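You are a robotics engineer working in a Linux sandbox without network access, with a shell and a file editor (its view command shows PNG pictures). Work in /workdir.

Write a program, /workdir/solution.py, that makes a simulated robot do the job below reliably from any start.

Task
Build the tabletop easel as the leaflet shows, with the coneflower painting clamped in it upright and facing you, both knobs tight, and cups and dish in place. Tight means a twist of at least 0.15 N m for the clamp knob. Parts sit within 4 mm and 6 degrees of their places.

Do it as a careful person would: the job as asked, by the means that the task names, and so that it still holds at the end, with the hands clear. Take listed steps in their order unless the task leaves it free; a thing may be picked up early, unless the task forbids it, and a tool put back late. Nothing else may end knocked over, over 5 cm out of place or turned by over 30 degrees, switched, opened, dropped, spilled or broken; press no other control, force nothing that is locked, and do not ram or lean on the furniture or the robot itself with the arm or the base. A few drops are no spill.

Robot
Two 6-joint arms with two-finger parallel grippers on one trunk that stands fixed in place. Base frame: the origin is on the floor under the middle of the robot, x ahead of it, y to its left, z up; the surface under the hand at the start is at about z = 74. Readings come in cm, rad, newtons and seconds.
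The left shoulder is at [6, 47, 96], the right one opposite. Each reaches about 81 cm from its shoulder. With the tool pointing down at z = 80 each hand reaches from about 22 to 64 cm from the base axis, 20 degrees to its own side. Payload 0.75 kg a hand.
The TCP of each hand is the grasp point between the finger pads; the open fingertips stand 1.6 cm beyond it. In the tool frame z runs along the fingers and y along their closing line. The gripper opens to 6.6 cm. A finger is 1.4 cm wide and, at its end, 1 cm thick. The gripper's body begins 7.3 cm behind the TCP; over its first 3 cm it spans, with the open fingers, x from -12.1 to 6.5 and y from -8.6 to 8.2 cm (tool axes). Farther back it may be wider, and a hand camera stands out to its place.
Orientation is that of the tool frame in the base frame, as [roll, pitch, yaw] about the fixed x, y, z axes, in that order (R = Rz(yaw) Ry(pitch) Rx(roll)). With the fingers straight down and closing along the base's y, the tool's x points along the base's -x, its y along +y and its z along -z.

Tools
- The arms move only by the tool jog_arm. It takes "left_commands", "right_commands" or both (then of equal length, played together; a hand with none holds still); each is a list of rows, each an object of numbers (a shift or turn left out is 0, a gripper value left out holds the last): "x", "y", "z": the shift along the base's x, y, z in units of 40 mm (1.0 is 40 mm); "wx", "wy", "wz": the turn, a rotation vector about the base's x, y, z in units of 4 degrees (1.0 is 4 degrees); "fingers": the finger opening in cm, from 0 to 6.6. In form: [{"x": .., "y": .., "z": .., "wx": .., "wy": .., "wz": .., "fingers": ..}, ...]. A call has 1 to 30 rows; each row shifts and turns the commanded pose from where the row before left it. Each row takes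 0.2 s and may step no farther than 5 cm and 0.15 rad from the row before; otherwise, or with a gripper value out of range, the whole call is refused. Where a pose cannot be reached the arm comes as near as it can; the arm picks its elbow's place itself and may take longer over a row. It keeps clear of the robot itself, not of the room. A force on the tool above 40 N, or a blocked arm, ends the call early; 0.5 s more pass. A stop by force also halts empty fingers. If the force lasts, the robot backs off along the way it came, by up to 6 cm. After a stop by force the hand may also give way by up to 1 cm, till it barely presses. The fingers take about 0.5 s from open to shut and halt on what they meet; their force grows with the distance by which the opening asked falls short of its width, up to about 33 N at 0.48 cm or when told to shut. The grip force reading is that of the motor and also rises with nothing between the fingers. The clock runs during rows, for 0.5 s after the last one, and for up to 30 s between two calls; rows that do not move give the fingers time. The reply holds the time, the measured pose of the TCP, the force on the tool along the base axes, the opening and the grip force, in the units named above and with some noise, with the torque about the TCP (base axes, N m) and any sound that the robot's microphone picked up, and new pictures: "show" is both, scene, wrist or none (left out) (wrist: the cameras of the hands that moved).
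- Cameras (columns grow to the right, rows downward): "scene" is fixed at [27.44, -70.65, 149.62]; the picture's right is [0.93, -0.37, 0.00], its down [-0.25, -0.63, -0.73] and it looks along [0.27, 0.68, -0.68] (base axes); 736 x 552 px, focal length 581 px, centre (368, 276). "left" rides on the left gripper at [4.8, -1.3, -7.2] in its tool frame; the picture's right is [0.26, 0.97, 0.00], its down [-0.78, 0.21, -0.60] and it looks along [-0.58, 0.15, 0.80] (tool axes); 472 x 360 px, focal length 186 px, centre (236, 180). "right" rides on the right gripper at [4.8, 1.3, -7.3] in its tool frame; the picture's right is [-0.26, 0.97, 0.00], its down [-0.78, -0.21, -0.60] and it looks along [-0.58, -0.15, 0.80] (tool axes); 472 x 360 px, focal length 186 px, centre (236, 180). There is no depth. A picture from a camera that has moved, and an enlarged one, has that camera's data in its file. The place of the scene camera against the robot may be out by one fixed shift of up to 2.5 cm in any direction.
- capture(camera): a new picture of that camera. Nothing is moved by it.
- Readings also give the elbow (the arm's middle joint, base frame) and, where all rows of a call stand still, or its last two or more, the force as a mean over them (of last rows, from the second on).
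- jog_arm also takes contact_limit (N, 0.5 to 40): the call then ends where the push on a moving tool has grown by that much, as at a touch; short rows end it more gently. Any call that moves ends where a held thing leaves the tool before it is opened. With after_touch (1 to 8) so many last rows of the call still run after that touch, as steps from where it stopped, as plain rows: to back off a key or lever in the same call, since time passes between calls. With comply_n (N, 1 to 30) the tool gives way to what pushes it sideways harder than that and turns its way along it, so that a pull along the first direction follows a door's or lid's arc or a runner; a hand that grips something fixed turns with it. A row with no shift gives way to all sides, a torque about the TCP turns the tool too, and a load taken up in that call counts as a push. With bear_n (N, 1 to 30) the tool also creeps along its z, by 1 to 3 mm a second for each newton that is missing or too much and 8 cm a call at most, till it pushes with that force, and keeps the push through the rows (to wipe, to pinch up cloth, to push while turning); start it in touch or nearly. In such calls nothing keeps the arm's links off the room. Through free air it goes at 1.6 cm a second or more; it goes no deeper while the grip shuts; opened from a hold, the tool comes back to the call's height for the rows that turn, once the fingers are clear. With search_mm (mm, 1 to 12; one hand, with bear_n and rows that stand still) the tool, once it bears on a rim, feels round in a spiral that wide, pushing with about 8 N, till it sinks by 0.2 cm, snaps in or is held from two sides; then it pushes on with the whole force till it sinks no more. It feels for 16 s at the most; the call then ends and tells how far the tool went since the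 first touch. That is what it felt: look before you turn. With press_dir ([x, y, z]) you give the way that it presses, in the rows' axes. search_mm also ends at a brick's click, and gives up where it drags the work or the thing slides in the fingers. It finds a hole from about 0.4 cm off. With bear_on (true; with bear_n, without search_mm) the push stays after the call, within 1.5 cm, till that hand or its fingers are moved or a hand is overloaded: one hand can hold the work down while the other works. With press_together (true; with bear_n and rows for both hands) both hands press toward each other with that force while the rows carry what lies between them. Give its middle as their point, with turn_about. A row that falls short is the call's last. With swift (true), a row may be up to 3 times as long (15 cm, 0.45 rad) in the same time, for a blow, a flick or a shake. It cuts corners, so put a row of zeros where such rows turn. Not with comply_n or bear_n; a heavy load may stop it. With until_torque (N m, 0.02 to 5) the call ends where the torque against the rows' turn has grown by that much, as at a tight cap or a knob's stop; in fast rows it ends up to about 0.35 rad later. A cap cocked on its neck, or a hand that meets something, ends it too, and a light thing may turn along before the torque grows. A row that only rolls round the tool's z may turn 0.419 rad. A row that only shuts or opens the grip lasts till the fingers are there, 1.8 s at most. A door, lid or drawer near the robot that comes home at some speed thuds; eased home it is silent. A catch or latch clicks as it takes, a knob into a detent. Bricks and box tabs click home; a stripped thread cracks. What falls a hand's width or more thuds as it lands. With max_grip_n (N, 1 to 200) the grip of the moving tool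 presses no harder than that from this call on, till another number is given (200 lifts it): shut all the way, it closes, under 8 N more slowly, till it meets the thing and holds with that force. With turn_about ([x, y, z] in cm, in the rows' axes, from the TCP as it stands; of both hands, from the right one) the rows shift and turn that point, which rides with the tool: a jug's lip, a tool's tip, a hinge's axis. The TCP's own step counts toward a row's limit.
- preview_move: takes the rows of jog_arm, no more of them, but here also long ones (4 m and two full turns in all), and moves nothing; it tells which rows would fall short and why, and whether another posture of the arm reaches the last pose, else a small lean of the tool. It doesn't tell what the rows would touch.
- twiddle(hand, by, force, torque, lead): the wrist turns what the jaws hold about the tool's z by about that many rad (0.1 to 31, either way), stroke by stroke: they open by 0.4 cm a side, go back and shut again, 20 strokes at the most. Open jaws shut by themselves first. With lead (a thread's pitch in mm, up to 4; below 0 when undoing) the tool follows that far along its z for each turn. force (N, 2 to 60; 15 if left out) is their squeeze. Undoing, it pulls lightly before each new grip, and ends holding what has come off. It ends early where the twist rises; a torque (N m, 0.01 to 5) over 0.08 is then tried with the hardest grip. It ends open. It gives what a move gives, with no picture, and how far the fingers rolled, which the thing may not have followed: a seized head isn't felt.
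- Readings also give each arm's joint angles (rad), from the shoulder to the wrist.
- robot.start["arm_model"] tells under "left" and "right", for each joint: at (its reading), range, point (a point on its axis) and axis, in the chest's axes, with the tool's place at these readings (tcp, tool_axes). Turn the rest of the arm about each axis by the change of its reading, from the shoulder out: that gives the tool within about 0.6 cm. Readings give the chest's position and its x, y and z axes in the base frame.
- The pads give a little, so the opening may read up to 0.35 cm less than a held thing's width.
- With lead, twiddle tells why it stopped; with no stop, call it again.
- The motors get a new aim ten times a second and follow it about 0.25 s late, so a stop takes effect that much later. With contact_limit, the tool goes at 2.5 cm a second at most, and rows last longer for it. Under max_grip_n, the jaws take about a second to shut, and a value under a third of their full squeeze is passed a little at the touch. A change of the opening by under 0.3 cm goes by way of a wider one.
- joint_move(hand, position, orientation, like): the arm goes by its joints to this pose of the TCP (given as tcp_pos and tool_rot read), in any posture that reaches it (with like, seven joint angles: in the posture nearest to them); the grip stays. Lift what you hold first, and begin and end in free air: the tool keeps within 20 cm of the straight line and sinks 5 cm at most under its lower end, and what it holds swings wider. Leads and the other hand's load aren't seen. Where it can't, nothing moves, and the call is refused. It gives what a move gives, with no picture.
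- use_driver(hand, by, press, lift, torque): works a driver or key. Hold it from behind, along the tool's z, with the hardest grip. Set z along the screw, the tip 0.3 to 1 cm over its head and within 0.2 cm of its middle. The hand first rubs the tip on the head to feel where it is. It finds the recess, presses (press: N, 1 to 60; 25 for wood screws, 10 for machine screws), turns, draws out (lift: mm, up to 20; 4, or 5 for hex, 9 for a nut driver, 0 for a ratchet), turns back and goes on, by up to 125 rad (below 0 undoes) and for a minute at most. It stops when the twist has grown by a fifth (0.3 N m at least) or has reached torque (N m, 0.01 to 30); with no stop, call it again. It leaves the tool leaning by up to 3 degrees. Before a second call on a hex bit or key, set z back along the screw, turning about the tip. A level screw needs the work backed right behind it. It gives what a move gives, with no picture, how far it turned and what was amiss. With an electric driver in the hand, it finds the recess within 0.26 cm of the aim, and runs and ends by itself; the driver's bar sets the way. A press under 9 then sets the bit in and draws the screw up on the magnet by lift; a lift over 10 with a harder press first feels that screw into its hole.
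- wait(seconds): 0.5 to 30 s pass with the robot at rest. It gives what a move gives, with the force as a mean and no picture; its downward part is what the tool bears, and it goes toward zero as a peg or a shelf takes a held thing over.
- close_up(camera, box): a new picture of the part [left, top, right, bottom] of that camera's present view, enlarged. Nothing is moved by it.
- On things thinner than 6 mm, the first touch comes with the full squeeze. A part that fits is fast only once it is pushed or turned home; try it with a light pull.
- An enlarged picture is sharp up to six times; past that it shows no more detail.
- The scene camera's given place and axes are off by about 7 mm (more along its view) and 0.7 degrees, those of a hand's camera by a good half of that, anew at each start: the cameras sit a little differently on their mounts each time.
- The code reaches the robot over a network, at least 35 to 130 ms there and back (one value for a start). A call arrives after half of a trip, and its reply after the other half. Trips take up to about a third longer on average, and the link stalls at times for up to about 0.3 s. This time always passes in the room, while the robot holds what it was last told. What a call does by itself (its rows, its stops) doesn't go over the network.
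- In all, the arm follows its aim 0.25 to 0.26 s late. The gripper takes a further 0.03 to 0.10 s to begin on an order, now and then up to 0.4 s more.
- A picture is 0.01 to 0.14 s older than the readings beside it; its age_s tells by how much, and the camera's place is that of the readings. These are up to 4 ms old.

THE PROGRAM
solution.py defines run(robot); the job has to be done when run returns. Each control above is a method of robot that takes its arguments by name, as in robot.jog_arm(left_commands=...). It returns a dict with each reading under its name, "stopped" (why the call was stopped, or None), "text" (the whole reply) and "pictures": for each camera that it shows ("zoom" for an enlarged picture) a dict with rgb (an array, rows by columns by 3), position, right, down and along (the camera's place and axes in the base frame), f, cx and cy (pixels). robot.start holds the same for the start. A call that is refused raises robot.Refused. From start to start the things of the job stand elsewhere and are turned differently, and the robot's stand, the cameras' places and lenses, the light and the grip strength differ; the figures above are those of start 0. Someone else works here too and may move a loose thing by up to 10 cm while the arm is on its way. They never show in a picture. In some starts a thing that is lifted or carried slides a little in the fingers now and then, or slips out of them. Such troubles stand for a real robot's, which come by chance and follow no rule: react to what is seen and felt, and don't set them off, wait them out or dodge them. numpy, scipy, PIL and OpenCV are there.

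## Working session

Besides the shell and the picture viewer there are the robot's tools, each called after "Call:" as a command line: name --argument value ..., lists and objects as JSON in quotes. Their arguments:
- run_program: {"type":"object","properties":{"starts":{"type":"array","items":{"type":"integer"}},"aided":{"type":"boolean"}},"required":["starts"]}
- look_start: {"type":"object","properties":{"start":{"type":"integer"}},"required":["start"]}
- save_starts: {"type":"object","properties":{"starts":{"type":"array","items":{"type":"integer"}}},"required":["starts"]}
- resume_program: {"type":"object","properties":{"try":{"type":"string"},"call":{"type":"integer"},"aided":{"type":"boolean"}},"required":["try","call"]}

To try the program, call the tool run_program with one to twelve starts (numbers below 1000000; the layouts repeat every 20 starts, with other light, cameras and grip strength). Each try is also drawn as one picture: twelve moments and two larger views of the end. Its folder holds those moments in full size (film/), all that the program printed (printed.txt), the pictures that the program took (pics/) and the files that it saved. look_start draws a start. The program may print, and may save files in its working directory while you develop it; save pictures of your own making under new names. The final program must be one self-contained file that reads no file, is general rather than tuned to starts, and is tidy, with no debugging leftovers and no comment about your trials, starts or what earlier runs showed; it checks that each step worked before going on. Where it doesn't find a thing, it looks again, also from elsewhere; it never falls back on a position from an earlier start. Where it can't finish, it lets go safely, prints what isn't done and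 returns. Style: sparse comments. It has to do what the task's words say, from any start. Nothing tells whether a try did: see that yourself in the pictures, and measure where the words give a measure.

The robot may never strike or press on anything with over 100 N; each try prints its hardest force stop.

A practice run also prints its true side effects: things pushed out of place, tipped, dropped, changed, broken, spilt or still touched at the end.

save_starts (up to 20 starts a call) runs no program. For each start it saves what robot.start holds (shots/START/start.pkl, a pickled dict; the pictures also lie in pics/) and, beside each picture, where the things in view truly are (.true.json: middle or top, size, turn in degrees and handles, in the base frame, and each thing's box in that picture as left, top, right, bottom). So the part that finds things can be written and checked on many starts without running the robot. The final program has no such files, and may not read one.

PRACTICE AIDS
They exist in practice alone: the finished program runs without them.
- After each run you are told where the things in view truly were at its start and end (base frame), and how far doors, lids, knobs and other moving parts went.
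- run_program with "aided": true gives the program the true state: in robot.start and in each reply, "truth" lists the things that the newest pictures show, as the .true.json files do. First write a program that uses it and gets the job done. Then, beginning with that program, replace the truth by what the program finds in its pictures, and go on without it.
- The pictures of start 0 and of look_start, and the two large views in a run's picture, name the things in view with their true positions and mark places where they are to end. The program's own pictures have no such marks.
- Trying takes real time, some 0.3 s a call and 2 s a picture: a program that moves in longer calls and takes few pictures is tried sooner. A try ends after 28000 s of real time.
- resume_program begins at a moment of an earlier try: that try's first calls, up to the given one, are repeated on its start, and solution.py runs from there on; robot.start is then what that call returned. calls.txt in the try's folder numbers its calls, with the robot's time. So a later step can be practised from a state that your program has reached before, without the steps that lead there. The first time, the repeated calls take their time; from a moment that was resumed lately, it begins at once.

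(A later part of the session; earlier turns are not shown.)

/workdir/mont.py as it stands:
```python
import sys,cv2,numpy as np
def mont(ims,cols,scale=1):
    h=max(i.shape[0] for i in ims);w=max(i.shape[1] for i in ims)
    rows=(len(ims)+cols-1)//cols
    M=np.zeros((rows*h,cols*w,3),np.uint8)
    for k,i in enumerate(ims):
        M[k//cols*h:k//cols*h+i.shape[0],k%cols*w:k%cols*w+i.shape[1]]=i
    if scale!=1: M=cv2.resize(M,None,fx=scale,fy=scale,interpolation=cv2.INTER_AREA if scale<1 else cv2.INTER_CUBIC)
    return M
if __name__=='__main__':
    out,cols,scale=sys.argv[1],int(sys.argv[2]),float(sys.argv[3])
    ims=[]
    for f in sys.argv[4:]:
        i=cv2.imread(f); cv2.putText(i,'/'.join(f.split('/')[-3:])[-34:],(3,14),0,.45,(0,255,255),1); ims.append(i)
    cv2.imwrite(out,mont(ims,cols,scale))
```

View /workdir/v/a.png

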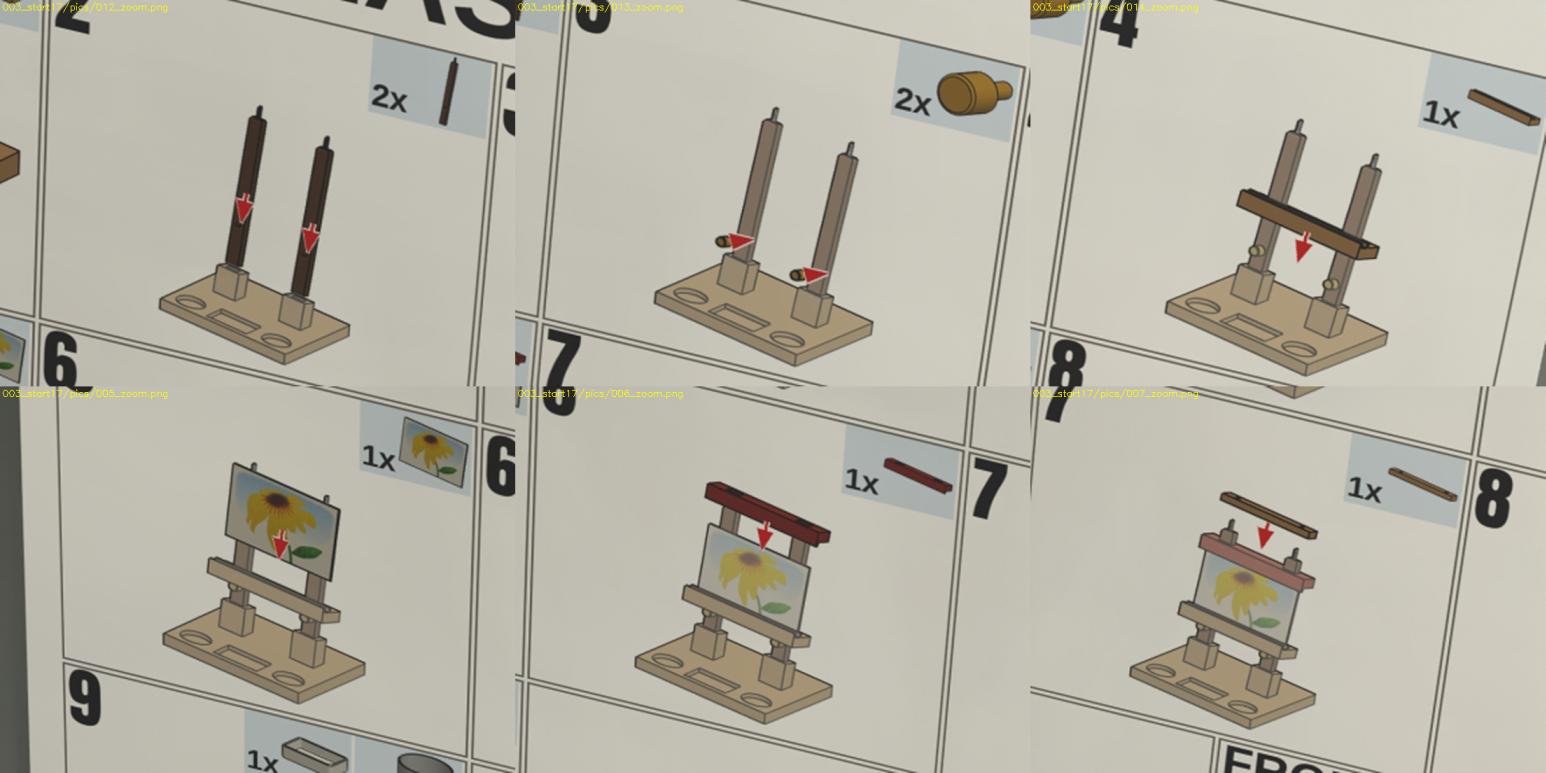

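View /workdir/v/b.png

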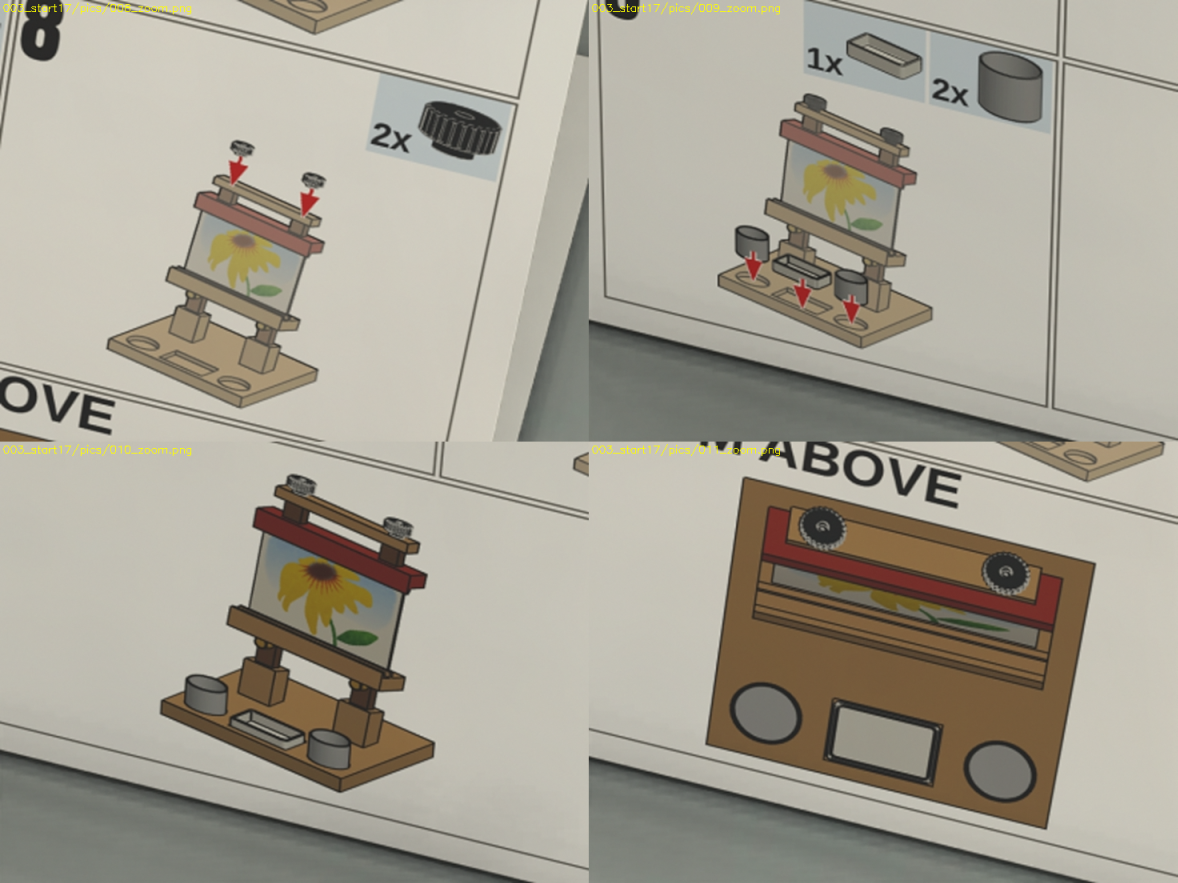

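```bash
cd /workdir
cat > solution.py <<'E'
import os,sys,time,pickle
import numpy as np
from scipy.spatial.transform import Rotation as Ro
def run(robot):
    L=[]
    def jog(tag,l=None,r=None,**k):
        t=time.time()
        a={}
        if l: a['left_commands']=l
        if r: a['right_commands']=r
        o=robot.jog_arm(**a,**k)
        L.append((tag,l,r,o))
        print(tag,o['time_s'],o['right_tcp_pos'],o['right_tool_rot'],o['right_force'],o['right_joint angles'],o['stopped'],round(time.time()-t,2))
        return o
    o=jog('zero',r=[{}])
    print(o['text'])
    o=jog('zero',r=[{}]*3)
    for i in range(8): jog('x+1mm',r=[{'x':.025}])
    for i in range(12): jog('x-1mm',r=[{'x':-.025}])
    for i in range(8): jog('y+1mm',r=[{'y':.025}])
    for i in range(12): jog('y-1mm',r=[{'y':-.025}])
    for i in range(8): jog('z+1mm',r=[{'z':.025}])
    for i in range(12): jog('z-1mm',r=[{'z':-.025}])
    jog('x+12',r=[{'x':.5}]*6)
    jog('zero',r=[{}]*3)
    jog('z-12',r=[{'z':-.5}]*6)
    jog('zero',r=[{}]*3)
    jog('z+12',r=[{'z':.5}]*6)
    jog('zero',r=[{}]*3)
    jog('away',l=[{'y':1,'z':.2,'x':-.1}]*10,r=[{'y':-1,'z':.2,'x':-.4}]*10)
    o=jog('zero',r=[{}]*3,show='both')
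    print(o['text'])
    print(robot.preview_move(right_commands=[{'x':15}]))
    pickle.dump(L,open('log.pkl','wb'))
E
```

```text
(no output)
```

Call:
run_program --starts '[0]'

```text
start 0: the program ran to its end; ended at 61 s after 71 calls; force stops 0; side effects: none; picture: runs/004_start0/film.png
truly, at the start (base frame, cm): easel base middle [44.8, -6.0, 78.3], turned -90.0 degrees; easel upright middle [48.7, 13.9, 76.6], turned -90.0 degrees; stop peg middle [55.1, -36.0, 76.8], turned 53.0 degrees; water cup middle [62.4, 38.9, 75.8], turned 91.0 degrees; easel upright middle [48.7, 8.9, 76.6], turned -90.0 degrees; stop peg middle [66.4, -11.7, 75.8], turned -93.0 degrees; water cup middle [68.1, 14.9, 76.5], turned 41.0 degrees; easel ledge middle [37.4, -29.5, 76.2], turned -90.0 degrees; coneflower painting middle [44.5, 26.7, 76.7], turned -90.0 degrees; top clamp middle [45.7, -33.0, 76.6], turned -81.0 degrees; head rail middle [73.9, -31.7, 74.6], turned 51.0 degrees; porcelain dish middle [59.1, -23.1, 76.0], turned 12.0 degrees; clamp knob middle [59.4, -9.2, 75.9], turned -13.0 degrees; clamp knob middle [60.2, -30.7, 75.9], turned 39.0 degrees; easel board middle [50.5, -6.0, 75.6], turned -90.0 degrees
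truly, at the end (base frame, cm): easel base middle [44.8, -6.0, 78.3], turned -90.0 degrees; easel upright middle [48.7, 13.9, 76.6], turned -90.0 degrees; water cup middle [62.4, 38.9, 75.8], turned 91.0 degrees; easel upright middle [48.7, 8.9, 76.6], turned -90.0 degrees; stop peg middle [66.4, -11.7, 75.8], turned -93.0 degrees; water cup middle [68.1, 14.9, 76.5], turned 41.0 degrees; easel ledge middle [37.4, -29.5, 76.2], turned -90.0 degrees; coneflower painting middle [44.5, 26.7, 76.7], turned -90.0 degrees; top clamp middle [45.7, -33.0, 76.6], turned -81.0 degrees; head rail middle [73.9, -31.7, 74.6], turned 51.0 degrees; porcelain dish middle [59.1, -23.1, 76.0], turned 12.0 degrees; clamp knob middle [59.4, -9.2, 75.9], turned -13.0 degrees; clamp knob middle [60.2, -30.7, 75.9], turned 39.0 degrees
0.187, 0.0, 1.419, -0.002, 1.559, 0.89] None 0.76
z-1mm 48.1 [31.65, -15.08, 103.37] [-3.123, -0.012, -3.138] [6.7, 8.2, 4.1] [0.895, 0.187, 0.0, 1.419, -0.002, 1.559, 0.89] None 0.66
x+12 50.1 [43.48, -15.24, 103.36] [-3.131, -0.009, -3.14] [-11.1, -10.0, -5.6] [0.705, 0.501, 0.0, 0.939, -0.002, 1.714, 0.702] None 2.19
zero 51.2 [43.53, -15.2, 103.38] [-3.131, -0.009, -3.14] [-10.7, -10.4, -6.2] [0.703, 0.504, 0.0, 0.934, -0.002, 1.717, 0.702] None 0.91
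z-12 53.0 [43.56, -15.25, 91.83] [-3.134, -0.003, -3.138] [1.5, 2.0, 4.8] [0.703, 0.525, 0.0, 1.288, -0.002, 1.337, 0.698] None 1.35
zero 54.2 [43.55, -15.25, 91.72] [-3.134, -0.005, -3.138] [-1.3, -1.5, 2.7] [0.703, 0.525, 0.0, 1.29, -0.002, 1.335, 0.698] None 0.92
z+12 55.9 [43.66, -15.24, 102.83] [-3.124, -0.016, -3.14] [-7.0, -5.5, -4.2] [0.702, 0.515, 0.0, 0.935, -0.002, 1.716, 0.7] None 2.25
zero 57.1 [43.65, -15.25, 102.95] [-3.126, -0.016, -3.14] [-7.6, -6.7, -5.7] [0.702, 0.515, 0.0, 0.932, -0.002, 1.719, 0.698] None 0.86
away 59.7 [27.46, -55.18, 111.38] [3.135, -0.019, -3.14] [0.7, -0.4, -5.3] [-0.365, -0.398, 0.0, 1.789, -0.002, 1.772, -0.367] None 2.09
zero 60.9 [27.45, -55.18, 111.42] [3.135, -0.019, -3.138] [1.6, -0.2, -5.6] [-0.365, -0.398, 0.0, 1.787, 0.0, 1.773, -0.368] None 3.18
time_s: 60.9
left_tcp_pos: [27.82, 55.23, 110.63]
left_tool_rot: [-3.133, -0.009, 3.138]
left_force: [-4.6, -1.9, -5.2]
left_mean force: [-4.49, -1.9, -5.8]
left_wrist_torque: [0.03, -0.26, -0.01]
left_finger_gap: 6.63
left_grip_force: 0.1
left_joint angles: [-0.365, -0.396, 0.0, 1.813, 0.005, 1.737, -0.367]
left_elbow: [0.47, 44.76, 125.74]
right_tcp_pos: [27.45, -55.18, 111.42]
right_tool_rot: [3.135, -0.019, -3.138]
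right_force: [1.6, -0.2, -5.6]
right_mean force: [1.02, 0.33, -5.48]
right_wrist_torque: [-0.21, -0.24, -0.06]
right_finger_gap: 6.61
right_grip_force: 0.1
right_joint angles: [-0.365, -0.398, 0.0, 1.787, 0.0, 1.773, -0.368]
right_elbow: [0.26, -44.92, 126.13]
right joints allow a turn about the tool's z of: [3.316, -2.618]
chest position: [-0.0, -0.01, 96.01]
chest axes: [[1.0, 0.0, 0.0], [0.0, 1.0, 0.0], [0.0, 0.0, 1.0]]
{'stopped': None, 'text': 'right hand would fall short: row 1 (row 1: joint 5 at its end (1 is at the shoulder); short by 33.6 cm and 0.0 rad; no clear posture reaches the last pose from here)', 'right hand would fall short': 'row 1 (row 1: joint 5 at its end (1 is at the shoulder); short by 33.6 cm and 0.0 rad; no clear posture reaches the last pose from here)', 'pictures': {}}
```

```bash
cd /workdir; cut -c1-400 runs/004_start0/printed.txt | head -130
```

```text
zero 0.8 [32.04, -14.84, 103.85] [-3.129, -0.009, -3.138] [0.1, -0.5, -0.3] [0.89, 0.195, 0.0, 1.389, 0.0, 1.573, 0.885] None 0.56
time_s: 0.8
left_tcp_pos: [31.82, 15.3, 102.31]
left_tool_rot: [3.129, -0.011, 3.138]
left_force: [0.7, -0.9, 0.7]
left_mean force: [0.51, -0.75, 0.31]
left_wrist_torque: [0.01, 0.01, -0.03]
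left_finger_gap: 6.63
left_grip_force: 0.0
left_joint angles: [0.887, 0.182, 0.0, 1.459, 0.0, 1.517, 0.883]
left_elbow: [13.28, 38.03, 124.6]
right_tcp_pos: [32.04, -14.84, 103.85]
right_tool_rot: [-3.129, -0.009, -3.138]
right_force: [0.1, -0.5, -0.3]
right_mean force: [0.12, -0.31, 0.22]
right_wrist_torque: [0.04, 0.11, 0.0]
right_finger_gap: 6.61
right_grip_force: 0.1
right_joint angles: [0.89, 0.195, 0.0, 1.389, 0.0, 1.573, 0.885]
right_elbow: [13.43, -38.11, 124.39]
right joints allow a turn about the tool's z of: [2.094, -3.84]
chest position: [-0.0, -0.01, 96.01]
chest axes: [[1.0, 0.0, 0.0], [0.0, 1.0, 0.0], [0.0, 0.0, 1.0]]
zero 1.9 [32.04, -14.84, 103.85] [-3.129, -0.009, -3.138] [-0.1, -0.9, 0.6] [0.89, 0.195, 0.0, 1.389, 0.0, 1.573, 0.885] None 0.7
x+1mm 2.7 [32.04, -14.84, 103.85] [-3.129, -0.009, -3.138] [-0.4, -1.5, -0.4] [0.89, 0.195, 0.0, 1.389, 0.0, 1.573, 0.885] None 0.64
x+1mm 3.5 [32.05, -14.84, 103.86] [-3.129, -0.009, -3.138] [-1.7, -3.2, -1.4] [0.89, 0.195, 0.0, 1.389, 0.0, 1.573, 0.885] None 0.62
x+1mm 4.2 [32.11, -14.87, 103.88] [-3.129, -0.009, -3.138] [-4.5, -5.1, -2.3] [0.888, 0.195, 0.0, 1.389, 0.0, 1.573, 0.885] None 0.67
x+1mm 5.0 [32.12, -14.87, 103.89] [-3.129, -0.009, -3.138] [-6.8, -7.7, -3.7] [0.888, 0.197, 0.0, 1.388, 0.0, 1.573, 0.885] None 0.7
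x+1mm 5.8 [32.24, -14.79, 103.92] [-3.131, -0.007, -3.138] [-6.9, -9.4, -6.0] [0.888, 0.201, 0.0, 1.382, 0.0, 1.573, 0.883] None 1.44
x+1mm 6.5 [32.34, -14.75, 103.97] [-3.131, -0.007, -3.138] [-6.6, -7.9, -5.0] [0.887, 0.202, 0.0, 1.377, 0.0, 1.574, 0.881] None 0.63
x+1mm 7.3 [32.48, -14.88, 103.97] [-3.131, -0.007, -3.138] [-5.3, -8.1, -4.2] [0.881, 0.202, 0.0, 1.377, 0.0, 1.574, 0.878] None 0.66
x+1mm 8.1 [32.53, -14.86, 103.88] [-3.131, -0.007, -3.138] [-7.3, -8.1, -4.1] [0.881, 0.206, 0.0, 1.375, 0.0, 1.574, 0.876] None 0.63
x-1mm 8.8 [32.54, -14.85, 103.89] [-3.131, -0.007, -3.138] [-3.9, -4.1, -3.2] [0.881, 0.206, 0.0, 1.375, 0.0, 1.574, 0.876] None 0.66
x-1mm 9.6 [32.54, -14.85, 103.89] [-3.131, -0.007, -3.138] [-1.7, -2.1, -0.3] [0.881, 0.206, 0.0, 1.374, 0.0, 1.574, 0.876] None 0.64
x-1mm 10.4 [32.51, -14.82, 103.89] [-3.131, -0.007, -3.138] [-1.8, -2.4, -0.8] [0.881, 0.206, 0.0, 1.374, 0.0, 1.574, 0.876] None 0.62
x-1mm 11.1 [32.5, -14.82, 103.89] [-3.131, -0.007, -3.138] [2.9, 1.9, 1.8] [0.881, 0.206, 0.0, 1.374, 0.0, 1.574, 0.878] None 1.37
x-1mm 11.9 [32.42, -14.76, 103.89] [-3.131, -0.007, -3.138] [3.4, 3.8, 2.8] [0.885, 0.206, 0.0, 1.374, 0.0, 1.574, 0.88] None 0.6
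x-1mm 12.7 [32.32, -14.76, 103.8] [-3.127, -0.009, -3.138] [4.4, 6.5, 4.2] [0.887, 0.206, 0.0, 1.377, 0.0, 1.574, 0.881] None 0.64
x-1mm 13.4 [32.29, -14.79, 103.74] [-3.126, -0.011, -3.138] [6.8, 6.7, 3.3] [0.887, 0.206, 0.0, 1.379, 0.0, 1.574, 0.881] None 0.6
x-1mm 14.2 [32.2, -14.72, 103.74] [-3.126, -0.011, -3.138] [4.2, 4.7, 1.4] [0.888, 0.206, 0.0, 1.381, -0.002, 1.574, 0.885] None 0.53
x-1mm 14.9 [32.12, -14.74, 103.64] [-3.124, -0.012, -3.138] [7.5, 8.2, 3.6] [0.89, 0.206, 0.0, 1.384, -0.002, 1.574, 0.887] None 0.63
x-1mm 15.7 [32.0, -14.76, 103.49] [-3.121, -0.015, -3.138] [7.8, 9.8, 3.6] [0.892, 0.206, 0.0, 1.389, -0.002, 1.574, 0.888] None 0.65
x-1mm 16.5 [31.92, -14.72, 103.49] [-3.121, -0.015, -3.138] [8.0, 8.9, 2.5] [0.895, 0.204, 0.0, 1.389, -0.002, 1.574, 0.89] None 1.18
x-1mm 17.2 [31.81, -14.73, 103.43] [-3.119, -0.016, -3.138] [9.0, 10.3, 3.5] [0.897, 0.204, 0.0, 1.393, -0.002, 1.573, 0.892] None 0.56
y+1mm 18.0 [31.74, -14.7, 103.42] [-3.119, -0.016, -3.136] [6.3, 8.4, 1.7] [0.899, 0.202, 0.0, 1.395, -0.002, 1.573, 0.894] None 0.59
y+1mm 18.8 [31.72, -14.7, 103.42] [-3.119, -0.016, -3.138] [1.9, 3.1, -1.3] [0.899, 0.202, 0.0, 1.395, -0.002, 1.573, 0.894] None 0.65
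y+1mm 19.6 [31.68, -14.63, 103.45] [-3.119, -0.016, -3.136] [0.0, -0.2, -1.6] [0.901, 0.202, 0.0, 1.395, -0.002, 1.573, 0.895] None 0.63
y+1mm 20.3 [31.64, -14.59, 103.46] [-3.119, -0.016, -3.136] [-0.2, -0.3, -1.4] [0.902, 0.202, 0.0, 1.395, -0.002, 1.573, 0.897] None 0.66
y+1mm 21.1 [31.57, -14.5, 103.52] [-3.12, -0.014, -3.136] [-2.3, -4.5, -4.0] [0.906, 0.202, 0.0, 1.393, -0.002, 1.573, 0.899] None 0.65
y+1mm 21.9 [31.55, -14.41, 103.61] [-3.122, -0.012, -3.136] [-3.8, -5.4, -3.6] [0.908, 0.202, 0.0, 1.389, -0.002, 1.573, 0.901] None 1.41
y+1mm 22.6 [31.56, -14.33, 103.71] [-3.126, -0.011, -3.136] [-3.8, -6.5, -4.4] [0.908, 0.202, 0.0, 1.386, -0.002, 1.573, 0.902] None 0.65
y+1mm 23.4 [31.55, -14.2, 103.86] [-3.129, -0.007, -3.136] [-6.6, -9.0, -4.4] [0.911, 0.202, 0.0, 1.381, -0.002, 1.573, 0.904] None 0.65
y-1mm 24.2 [31.56, -14.19, 103.87] [-3.129, -0.007, -3.136] [-5.7, -6.4, -3.3] [0.911, 0.202, 0.0, 1.381, -0.002, 1.573, 0.904] None 0.68
y-1mm 25.0 [31.56, -14.18, 103.88] [-3.129, -0.007, -3.136] [0.8, 0.3, 1.3] [0.911, 0.202, 0.0, 1.381, -0.002, 1.573, 0.904] None 0.63
y-1mm 25.8 [31.56, -14.19, 103.88] [-3.129, -0.007, -3.136] [0.4, 1.2, 0.0] [0.911, 0.202, 0.0, 1.381, -0.002, 1.573, 0.904] None 0.63
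y-1mm 26.5 [31.6, -14.23, 103.87] [-3.129, -0.007, -3.136] [2.6, 4.2, 2.1] [0.909, 0.202, 0.0, 1.381, -0.002, 1.573, 0.904] None 0.65
y-1mm 27.3 [31.59, -14.35, 103.77] [-3.128, -0.009, -3.136] [4.5, 6.3, 3.9] [0.908, 0.202, 0.0, 1.384, -0.002, 1.573, 0.902] None 1.37
y-1mm 28.1 [31.55, -14.4, 103.65] [-3.124, -0.012, -3.138] [6.6, 8.4, 3.7] [0.908, 0.202, 0.0, 1.388, -0.002, 1.573, 0.902] None 0.68
y-1mm 28.8 [31.63, -14.51, 103.53] [-3.121, -0.014, -3.138] [6.5, 10.1, 3.8] [0.904, 0.202, 0.0, 1.393, -0.002, 1.573, 0.899] None 0.65
y-1mm 29.6 [31.61, -14.54, 103.49] [-3.121, -0.014, -3.136] [7.6, 10.2, 3.3] [0.904, 0.202, 0.0, 1.395, -0.002, 1.573, 0.899] None 0.64
y-1mm 30.4 [31.64, -14.64, 103.43] [-3.119, -0.015, -3.138] [8.4, 9.9, 3.5] [0.902, 0.201, 0.0, 1.396, -0.002, 1.573, 0.897] None 0.72
y-1mm 31.1 [31.62, -14.67, 103.46] [-3.119, -0.015, -3.137] [8.7, 10.9, 2.5] [0.901, 0.199, 0.0, 1.398, -0.002, 1.571, 0.895] None 0.66
y-1mm 31.9 [31.68, -14.85, 103.49] [-3.119, -0.015, -3.138] [7.4, 10.7, 3.7] [0.897, 0.195, 0.0, 1.401, -0.002, 1.571, 0.894] None 0.64
y-1mm 32.6 [31.57, -15.0, 103.39] [-3.119, -0.015, -3.138] [8.1, 11.2, 5.0] [0.897, 0.192, 0.0, 1.41, -0.002, 1.567, 0.892] None 1.39
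z+1mm 33.4 [31.57, -15.01, 103.39] [-3.119, -0.015, -3.138] [5.1, 7.3, -0.1] [0.897, 0.192, 0.0, 1.412, -0.002, 1.567, 0.892] None 0.73
z+1mm 34.3 [31.56, -15.03, 103.41] [-3.118, -0.015, -3.138] [3.1, 4.3, -2.6] [0.897, 0.19, 0.0, 1.412, -0.002, 1.569, 0.892] None 0.75
z+1mm 35.1 [31.54, -15.05, 103.44] [-3.115, -0.017, -3.138] [1.8, 2.5, -3.8] [0.897, 0.19, 0.0, 1.41, -0.002, 1.573, 0.892] None 0.69
z+1mm 35.9 [31.54, -15.06, 103.47] [-3.115, -0.017, -3.138] [0.3, 2.0, -4.6] [0.897, 0.19, 0.0, 1.41, -0.002, 1.573, 0.892] None 0.69
z+1mm 36.6 [31.53, -15.12, 103.54] [-3.113, -0.019, -3.138] [-0.1, 0.9, -4.9] [0.897, 0.19, 0.0, 1.408, -0.002, 1.576, 0.892] None 0.7
z+1mm 37.4 [31.6, -15.12, 103.73] [-3.117, -0.017, -3.138] [-0.9, -0.9, -5.0] [0.895, 0.19, 0.0, 1.403, -0.002, 1.58, 0.89] None 0.71
z+1mm 38.2 [31.58, -15.14, 103.76] [-3.115, -0.018, -3.138] [-0.7, 0.1, -5.2] [0.895, 0.19, 0.0, 1.401, -0.002, 1.581, 0.89] None 1.36
z+1mm 38.9 [31.61, -15.14, 104.02] [-3.117, -0.017, -3.138] [-0.9, -1.2, -4.8] [0.895, 0.188, 0.0, 1.393, -0.002, 1.588, 0.89] None 0.66
z-1mm 39.7 [31.61, -15.14, 104.04] [-3.117, -0.016, -3.138] [4.9, 6.2, 2.1] [0.895, 0.188, 0.0, 1.393, -0.002, 1.59, 0.89] None 0.62
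z-1mm 40.5 [31.62, -15.11, 104.05] [-3.119, -0.016, -3.138] [6.1, 7.9, 2.5] [0.895, 0.188, 0.0, 1.393, -0.002, 1.588, 0.89] None 0.65
z-1mm 41.2 [31.67, -15.05, 104.06] [-3.121, -0.014, -3.138] [6.6, 8.0, 3.6] [0.895, 0.188, 0.0, 1.395, -0.002, 1.585, 0.89] None 0.7
z-1mm 42.0 [31.68, -15.06, 104.03] [-3.121, -0.014, -3.138] [7.2, 10.4, 3.7] [0.895, 0.188, 0.0, 1.395, -0.002, 1.583, 0.89] None 0.69
z-1mm 42.8 [31.66, -15.07, 103.93] [-3.123, -0.012, -3.138] [6.5, 8.7, 3.6] [0.895, 0.188, 0.0, 1.398, -0.002, 1.58, 0.89] None 0.7
z-1mm 43.5 [31.67, -15.07, 103.88] [-3.123, -0.012, -3.138] [7.3, 8.2, 3.8] [0.895, 0.188, 0.0, 1.4, -0.002, 1.576, 0.89] None 1.46
z-1mm 44.3 [31.65, -15.04, 103.75] [-3.123, -0.012, -3.138] [6.4, 8.2, 2.9] [0.895, 0.187, 0.0, 1.405, -0.002, 1.573, 0.89] None 0.67
z-1mm 45.1 [31.65, -15.05, 103.75] [-3.123, -0.012, -3.138] [6.7, 8.2, 3.0] [0.895, 0.187, 0.0, 1.405, -0.002, 1.573, 0.89] None 0.72
z-1mm 45.8 [31.66, -15.09, 103.61] [-3.123, -0.012, -3.138] [6.5, 9.0, 3.7] [0.895, 0.187, 0.0, 1.41, -0.002, 1.567, 0.89] None 0.68
z-1mm 46.6 [31.68, -15.06, 103.57] [-3.124, -0.011, -3.138] [5.1, 7.5, 4.3] [0.895, 0.187, 0.0, 1.412, -0.002, 1.564, 0.89] None 0.67
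z-1mm 47.4 [31.65, -15.07, 103.38] [-3.123, -0.012, -3.138] [6.0, 7.8, 4.6] [0.895, 0.187, 0.0, 1.419, -0.002, 1.559, 0.89] None 0.76
z-1mm 48.1 [31.65, -15.08, 103.37] [-3.123, -0.012, -3.138] [6.7, 8.2, 4.1] [0.895, 0.187, 0.0, 1.419, -0.002, 1.559, 0.89] None 0.66
x+12 50.1 [43.48, -15.24, 103.36] [-3.131, -0.009, -3.14] [-11.1, -10.0, -5.6] [0.705, 0.501, 0.0, 0.939, -0.002, 1.714, 0.702] None 2.19
zero 51.2 [43.53, -15.2, 103.38] [-3.131, -0.009, -3.14] [-10.7, -10.4, -6.2] [0.703, 0.504, 0.0, 0.934, -0.002, 1.717, 0.702] None 0.91
z-12 53.0 [43.56, -15.25, 91.83] [-3.134, -0.003, -3.138] [1.5, 2.0, 4.8] [0.703, 0.525, 0.0, 1.288, -0.002, 1.337, 0.698] None 1.35
zero 54.2 [43.55, -15.25, 91.72] [-3.134, -0.005, -3.138] [-1.3, -1.5, 2.7] [0.703, 0.525, 0.0, 1.29, -0.002, 1.335, 0.698] None 0.92
z+12 55.9 [43.66, -15.24, 102.83] [-3.124, -0.016, -3.14] [-7.0, -5.5, -4.2] [0.702, 0.515, 0.0, 0.935, -0.002, 1.716, 0.7] None 2.25
zero 57.1 [43.65, -15.25, 102.95] [-3.126, -0.016, -3.14] [-7.6, -6.7, -5.7] [0.702, 0.515, 0.0, 0.932, -0.002, 1.719, 0.698] None 0.86
away 59.7 [27.46, -55.18, 111.38] [3.135, -0.019, -3.14] [0.7, -0.4, -5.3] [-0.365, -0.398, 0.0, 1.789, -0.002, 1.772, -0.367] None 2.09
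zero 60.9 [27.45, -55.18, 111.42] [3.135, -0.019, -3.138] [1.6, -0.2, -5.6] [-0.365, -0.398, 0.0, 1.787, 0.0, 1.773, -0.368] None 3.18
time_s: 60.9
left_tcp_pos: [27.82, 55.23, 110.63]
left_tool_rot: [-3.133, -0.009, 3.138]
left_force: [-4.6, -1.9, -5.2]
left_mean force: [-4.49, -1.9, -5.8]
left_wrist_torque: [0.03, -0.26, -0.01]
left_finger_gap: 6.63
left_grip_force: 0.1
left_joint angles: [-0.365, -0.396, 0.0, 1.813, 0.005, 1.737, -0.367]
left_elbow: [0.47, 44.76, 125.74]
right_tcp_pos: [27.45, -55.18, 111.42]
right_tool_rot: [3.135, -0.019, -3.138]
right_force: [1.6, -0.2, -5.6]
right_mean force: [1.02, 0.33, -5.48]
right_wrist_torque: [-0.21, -0.24, -0.06]
right_finger_gap: 6.61
right_grip_force: 0.1
right_joint angles: [-0.365, -0.398, 0.0, 1.787, 0.0, 1.773, -0.368]
right_elbow: [0.26, -44.92, 126.13]
right joints allow a turn about the tool's z of: [3.316, -2.618]
chest position: [-0.0, -0.01, 96.01]
chest axes: [[1.0, 0.0, 0.0], [0.0, 1.0, 0.0], [0.0, 0.0, 1.0]]
{'stopped': None, 'text': 'right hand would fall short: row 1 (row 1: joint 5 at its end (1 is at the shoulder); short by 33.6 cm and 0.0 rad; no clear posture reaches the last pose from here)', 'right hand would fall short': 'row 1 (row 1: joint 5 at its end (1 is at the shoulder); short by 33.6 cm and 0.0 rad; no clear posture reaches the last pose from here)', 'pictures': {}}
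```

```bash
cd /workdir
cat > solution.py <<'E'
import os,sys,time,pickle
import numpy as np
def run(robot):
    t0=time.time()
    s=robot.start
    rows={}
    for h,sg in (('left',1),('right',-1)):
        p=np.array(s[h+'_tcp_pos']); d=(np.array([28,sg*66,112])-p)/4/14
        rows[h+'_commands']=[dict(z=.5)]*2+[dict(x=d[0],y=d[1],z=d[2]-1/14)]*14
    o=robot.jog_arm(**rows,show='both')
    out=[('all',o)]
    for t in o['truth']:
        pic=o['pictures']['scene']
        c=np.array(t['centre'])-pic['position']; z=c@pic['along']
        u=pic['cx']+pic['f']*(c@pic['right'])/z; v=pic['cy']+pic['f']*(c@pic['down'])/z
        if 'board' in t['name'] or 'leaf' in t['name']: continue
        w=max(62,pic['f']*max(t['size'])*.75/z)
        b=[max(0,u-w),max(0,v-w*.75),min(736,u+w),min(552,v+w*.75)]
        try: out.append((t['name'],robot.close_up(camera='scene',box=[int(x) for x in b])))
        except robot.Refused as e: pass
    pickle.dump(out,open('log.pkl','wb'))
    print(time.ctime(t0),time.time()-t0)
E
```

```text
(no output)
```

Call:
run_program --starts '[0,1,13,18]' --aided true

```text
start 0: the program ran to its end; ended at 5 s after 14 calls; force stops 1, the hardest at 47 N; side effects: none; picture: runs/005_start0/film.png
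truly, at the start (base frame, cm): easel base middle [44.8, -6.0, 78.3], turned -90.0 degrees; easel upright middle [48.7, 13.9, 76.6], turned -90.0 degrees; stop peg middle [55.1, -36.0, 76.8], turned 53.0 degrees; water cup middle [62.4, 38.9, 75.8], turned 91.0 degrees; easel upright middle [48.7, 8.9, 76.6], turned -90.0 degrees; stop peg middle [66.4, -11.7, 75.8], turned -93.0 degrees; water cup middle [68.1, 14.9, 76.5], turned 41.0 degrees; easel ledge middle [37.4, -29.5, 76.2], turned -90.0 degrees; coneflower painting middle [44.5, 26.7, 76.7], turned -90.0 degrees; top clamp middle [45.7, -33.0, 76.6], turned -81.0 degrees; head rail middle [73.9, -31.7, 74.6], turned 51.0 degrees; porcelain dish middle [59.1, -23.1, 76.0], turned 12.0 degrees; clamp knob middle [59.4, -9.2, 75.9], turned -13.0 degrees; clamp knob middle [60.2, -30.7, 75.9], turned 39.0 degrees; easel board middle [50.5, -6.0, 75.6], turned -90.0 degrees
truly, at the end (base frame, cm): easel base middle [44.8, -6.0, 78.3], turned -90.0 degrees; easel upright middle [48.7, 13.9, 76.6], turned -90.0 degrees; water cup middle [62.4, 38.9, 75.8], turned 91.0 degrees; easel upright middle [48.7, 8.9, 76.6], turned -90.0 degrees; stop peg middle [66.4, -11.7, 75.8], turned -93.0 degrees; water cup middle [68.1, 14.9, 76.5], turned 41.0 degrees; easel ledge middle [37.4, -29.5, 76.2], turned -90.0 degrees; coneflower painting middle [44.5, 26.7, 76.7], turned -90.0 degrees; top clamp middle [45.7, -33.0, 76.6], turned -81.0 degrees; head rail middle [73.9, -31.7, 74.6], turned 51.0 degrees; porcelain dish middle [59.1, -23.1, 76.0], turned 12.0 degrees; clamp knob middle [59.4, -9.2, 75.9], turned -13.0 degrees; clamp knob middle [60.2, -30.7, 75.9], turned 39.0 degrees
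Mon Dec 21 07:18:04 2026 21.694827795028687

start 1: the program ran to its end; ended at 5 s after 15 calls; force stops 1, the hardest at 61 N; side effects: none; picture: runs/005_start1/film.png
truly, at the start (base frame, cm): easel base middle [44.5, -6.6, 78.3], turned -91.0 degrees; easel upright middle [48.6, 13.2, 76.6], turned -91.0 degrees; stop peg middle [64.1, 9.8, 76.8], turned 42.0 degrees; water cup middle [67.1, 34.3, 76.9], turned -63.0 degrees; easel upright middle [48.6, 8.2, 76.6], turned -91.0 degrees; stop peg middle [70.6, -34.5, 75.7], turned -66.0 degrees; water cup middle [53.5, 39.3, 75.8], turned 31.0 degrees; easel ledge middle [34.6, -39.5, 76.2], turned 88.0 degrees; coneflower painting middle [61.1, 22.4, 75.3], turned -163.0 degrees; top clamp middle [53.0, -35.9, 75.9], turned -23.0 degrees; head rail middle [64.7, -31.8, 75.7], turned -85.0 degrees; porcelain dish middle [69.3, -12.4, 75.5], turned 9.0 degrees; clamp knob middle [48.0, 17.5, 75.9], turned 148.0 degrees; clamp knob middle [58.7, -23.2, 75.9], turned 69.0 degrees; easel board middle [50.2, -6.7, 75.6], turned -91.0 degrees
truly, at the end (base frame, cm): easel base middle [44.5, -6.6, 78.3], turned -91.0 degrees; easel upright middle [48.6, 13.2, 76.6], turned -91.0 degrees; stop peg middle [64.1, 9.8, 76.8], turned 42.0 degrees; water cup middle [67.1, 34.3, 76.9], turned -63.0 degrees; easel upright middle [48.6, 8.2, 76.6], turned -91.0 degrees; stop peg middle [70.6, -34.5, 75.7], turned -66.0 degrees; water cup middle [53.5, 39.3, 75.8], turned 31.0 degrees; easel ledge middle [34.6, -39.5, 76.2], turned 88.0 degrees; coneflower painting middle [61.1, 22.4, 75.3], turned -163.0 degrees; top clamp middle [53.0, -35.9, 75.9], turned -23.0 degrees; head rail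 middle [64.7, -31.8, 75.7], turned -85.0 degrees; porcelain dish middle [69.3, -12.4, 75.5], turned 9.0 degrees; clamp knob middle [48.0, 17.5, 75.9], turned 148.0 degrees; clamp knob middle [58.7, -23.2, 75.9], turned 69.0 degrees
Mon Dec 21 07:18:04 2026 22.769834995269775

start 13: the program ran to its end; ended at 5 s after 15 calls; force stops 1, the hardest at 47 N; side effects: none; picture: runs/005_start13/film.png
truly, at the start (base frame, cm): easel base middle [44.9, -6.0, 78.3], turned -90.0 degrees; easel upright middle [48.7, 13.9, 76.6], turned -90.0 degrees; stop peg middle [56.7, 27.0, 76.8], turned -102.0 degrees; water cup middle [60.5, 41.8, 75.8], turned -54.0 degrees; easel upright middle [48.7, 8.9, 76.6], turned -90.0 degrees; stop peg middle [32.9, 2.0, 75.7], turned 86.0 degrees; water cup middle [49.0, 38.3, 75.8], turned -6.0 degrees; easel ledge middle [34.1, -26.7, 76.2], turned 92.0 degrees; coneflower painting middle [44.5, 26.7, 76.7], turned -90.0 degrees; top clamp middle [45.4, -36.4, 76.6], turned -76.0 degrees; head rail middle [54.5, -29.5, 75.7], turned -90.0 degrees; porcelain dish middle [63.4, -34.7, 76.0], turned -128.0 degrees; clamp knob middle [64.3, 30.5, 75.9], turned 7.0 degrees; clamp knob middle [68.8, 15.9, 75.2], turned 89.0 degrees; easel board middle [50.5, -6.0, 75.6], turned -90.0 degrees; tabletop easel leaflet middle [84.8, 28.7, 87.3], turned -85.0 degrees
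truly, at the end (base frame, cm): easel base middle [44.9, -6.0, 78.3], turned -90.0 degrees; easel upright middle [48.7, 13.9, 76.6], turned -90.0 degrees; stop peg middle [56.7, 27.0, 76.8], turned -102.0 degrees; water cup middle [60.5, 41.8, 75.8], turned -54.0 degrees; easel upright middle [48.7, 8.9, 76.6], turned -90.0 degrees; stop peg middle [32.9, 2.0, 75.7], turned 86.0 degrees; water cup middle [49.0, 38.3, 75.8], turned -6.0 degrees; easel ledge middle [34.1, -26.7, 76.2], turned 92.0 degrees; coneflower painting middle [44.5, 26.7, 76.7], turned -90.0 degrees; top clamp middle [45.4, -36.4, 76.6], turned -76.0 degrees; head rail middle [54.5, -29.5, 75.7], turned -90.0 degrees; porcelain dish middle [63.4, -34.7, 76.0], turned -128.0 degrees; clamp knob middle [64.3, 30.5, 75.9], turned 7.0 degrees; clamp knob middle [68.8, 15.9, 75.2], turned 89.0 degrees
Mon Dec 21 07:18:03 2026 22.001347064971924

start 18: the program ran to its end; ended at 6 s after 15 calls; force stops 0; side effects: none; picture: runs/005_start18/film.png
truly, at the start (base frame, cm): easel base middle [38.3, 8.2, 78.3], turned 10.0 degrees; easel upright middle [43.7, 28.9, 76.6], turned -90.0 degrees; stop peg middle [58.8, 24.3, 76.8], turned 141.0 degrees; water cup middle [59.7, 37.9, 76.9], turned -38.0 degrees; easel upright middle [43.7, 23.9, 76.6], turned -90.0 degrees; stop peg middle [61.4, -14.0, 76.8], turned 59.0 degrees; water cup middle [65.2, 13.2, 75.8], turned -167.0 degrees; easel ledge middle [32.4, -14.5, 76.2], turned -90.0 degrees; coneflower painting middle [50.2, 54.9, 75.0], turned -97.0 degrees; top clamp middle [39.6, -20.5, 75.9], turned 90.0 degrees; head rail middle [50.0, -17.8, 75.7], turned -101.0 degrees; porcelain dish middle [64.7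, -5.0, 75.5], turned -127.0 degrees; clamp knob middle [55.0, 10.3, 75.9], turned 112.0 degrees; clamp knob middle [54.3, -3.3, 75.9], turned -30.0 degrees; easel board middle [45.5, 9.0, 75.6], turned -90.0 degrees
truly, at the end (base frame, cm): easel base middle [38.3, 8.2, 78.3], turned 10.0 degrees; easel upright middle [43.7, 28.9, 76.6], turned -90.0 degrees; stop peg middle [58.8, 24.3, 76.8], turned 141.0 degrees; water cup middle [59.7, 37.9, 76.9], turned -38.0 degrees; easel upright middle [43.7, 23.9, 76.6], turned -90.0 degrees; stop peg middle [61.4, -14.0, 76.8], turned 59.0 degrees; water cup middle [65.2, 13.2, 75.8], turned -167.0 degrees; easel ledge middle [32.4, -14.5, 76.2], turned -90.0 degrees; coneflower painting middle [50.2, 54.9, 75.0], turned -97.0 degrees; top clamp middle [39.6, -20.5, 75.9], turned 90.0 degrees; head rail middle [50.0, -17.8, 75.7], turned -101.0 degrees; porcelain dish middle [64.7, -5.0, 75.5], turned -127.0 degrees; clamp knob middle [55.0, 10.3, 75.9], turned 112.0 degrees; clamp knob middle [54.3, -3.3, 75.9], turned -30.0 degrees
Mon Dec 21 07:18:02 2026 21.473156452178955
```

```bash
cd /workdir; python3 - <<'E'
import pickle
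for s in (0,1,13,18):
    L=pickle.load(open(f'runs/005_start{s}/log.pkl','rb'))
    o=L[0][1]
    print(s,o['stopped'],o['time_s'],o['left_tcp_pos'],o['right_tcp_pos'],o['left_force'],o['right_force'],[n for n,_ in L][1:] if s==1 else '')
    if s==0: print([l for l in o['text'].split('\n') if 'left_' not in l and 'right_' not in l])
E
python3 mont.py v/a.png 2 1 runs/005_start{0,1,13,18}/pics/002_zoom.png; ls runs/005_start0/pics | head -20
```

```text
0 stopped in row 16 (left hand): the force on the tool passed its limit at 47 N (the readings are from after the stop); the commanded pose is now the measured one 3.7 [28.97, 56.08, 111.71] [28.8, -58.56, 111.7] [-1.0, -2.4, 1.0] [5.8, -1.8, 5.9] 
['time_s: 3.7', "left joints allow a turn about the tool's z of: [2.618, -3.316]", "right joints allow a turn about the tool's z of: [3.491, -2.443]", 'chest position: [-0.0, -0.01, 96.01]', 'chest axes: [[1.0, 0.0, 0.0001], [0.0, 1.0, 0.0001], [-0.0001, -0.0001, 1.0]]', 'stops so far: 1, the hardest at 47 N', 'stopped in row 16 (left hand): the force on the tool passed its limit at 47 N (the readings are from after the stop); the commanded pose is now the measured one']
1 stopped in row 16 (left hand): the force on the tool passed its limit at 61 N (the readings are from after the stop); the commanded pose is now the measured one 3.7 [28.82, 55.45, 112.43] [29.06, -57.3, 111.43] [3.3, -1.6, 6.4] [7.0, -2.6, 5.5] ['easel base', 'easel upright', 'stop peg', 'water cup', 'easel upright', 'stop peg', 'water cup', 'easel ledge', 'coneflower painting', 'top clamp', 'head rail', 'porcelain dish', 'clamp knob', 'clamp knob']
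13 stopped in row 15 (left hand): the force on the tool passed its limit at 47 N (the readings are from after the stop); the commanded pose is now the measured one 3.6 [32.48, 55.43, 109.61] [29.72, -53.58, 110.1] [2.7, 1.7, 2.9] [5.8, -2.4, 5.0] 
18 None 3.8 [27.95, 65.79, 112.12] [27.89, -65.64, 112.56] [-5.5, -4.3, -6.3] [-5.8, 4.3, -7.0] 
000_left.json
000_left.png
000_right.json
000_right.png
000_scene.json
000_scene.png
001_left.json
001_left.png
001_right.json
001_right.png
001_scene.json
001_scene.png
002_zoom.json
002_zoom.png
003_zoom.json
003_zoom.png
004_zoom.json
004_zoom.png
005_zoom.json
005_zoom.png
```

View /workdir/v/a.png

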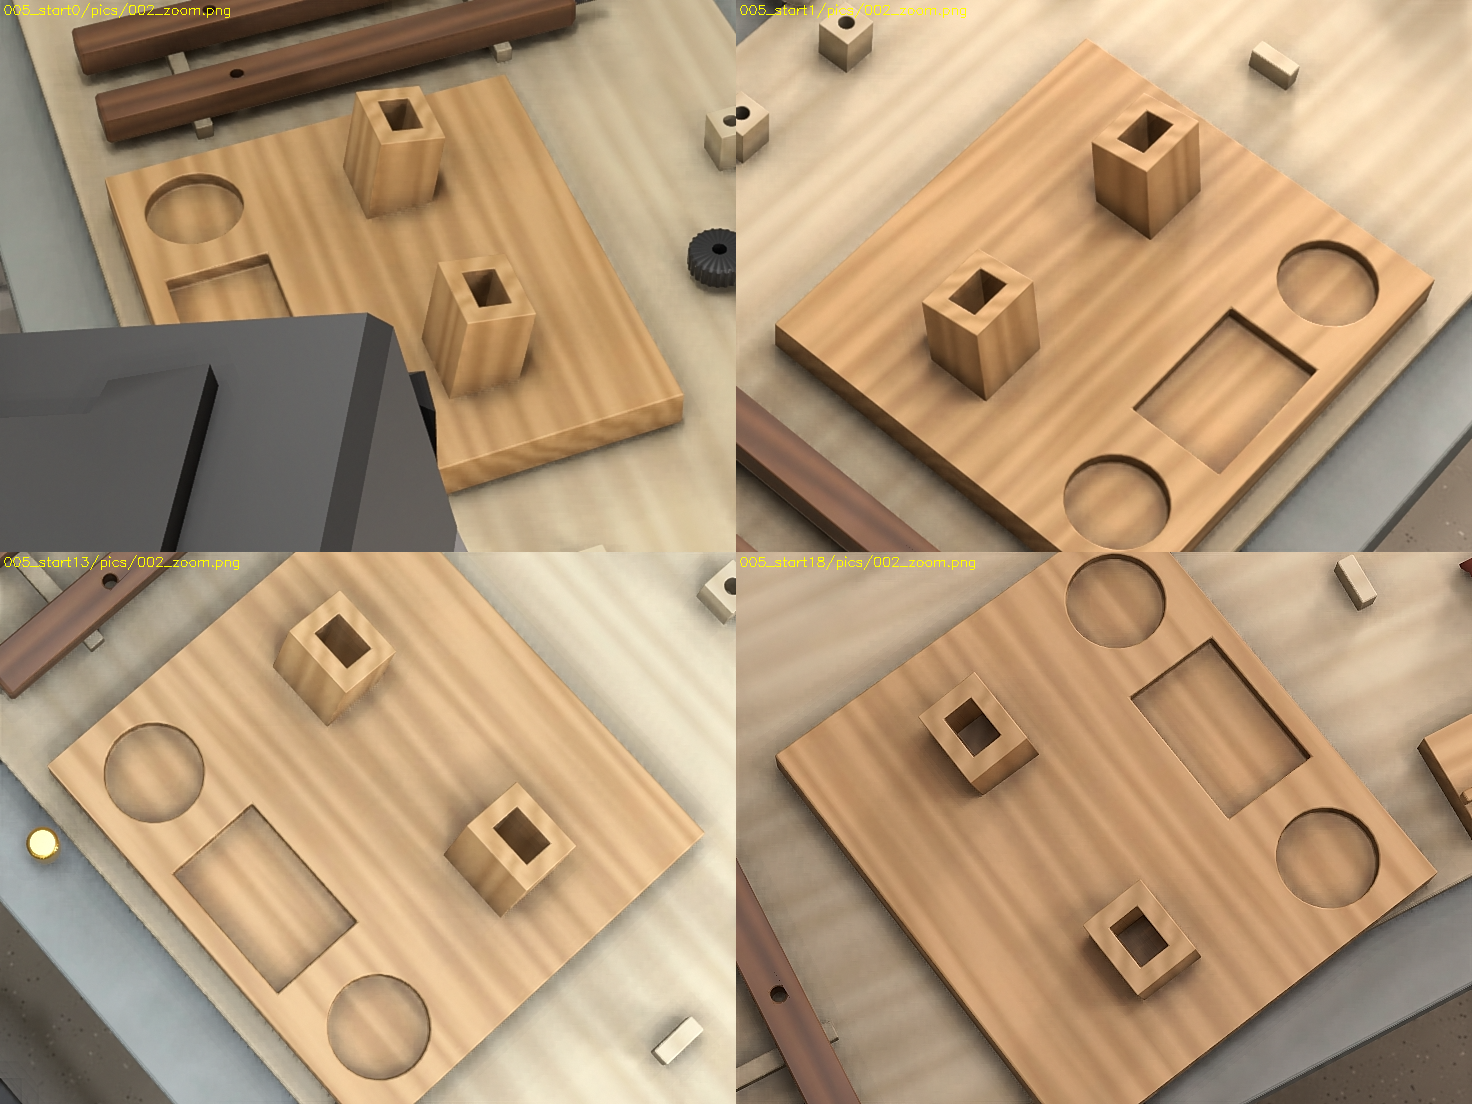

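```bash
cd /workdir; python3 mont.py v/a.png 3 .7 runs/005_start1/pics/00{3,9}_zoom.png runs/005_start1/pics/01{0,1,2,3}_zoom.png runs/005_start13/pics/015_zoom.png runs/005_start0/pics/00{6,7}_zoom.png
```

```text
(no output)
```

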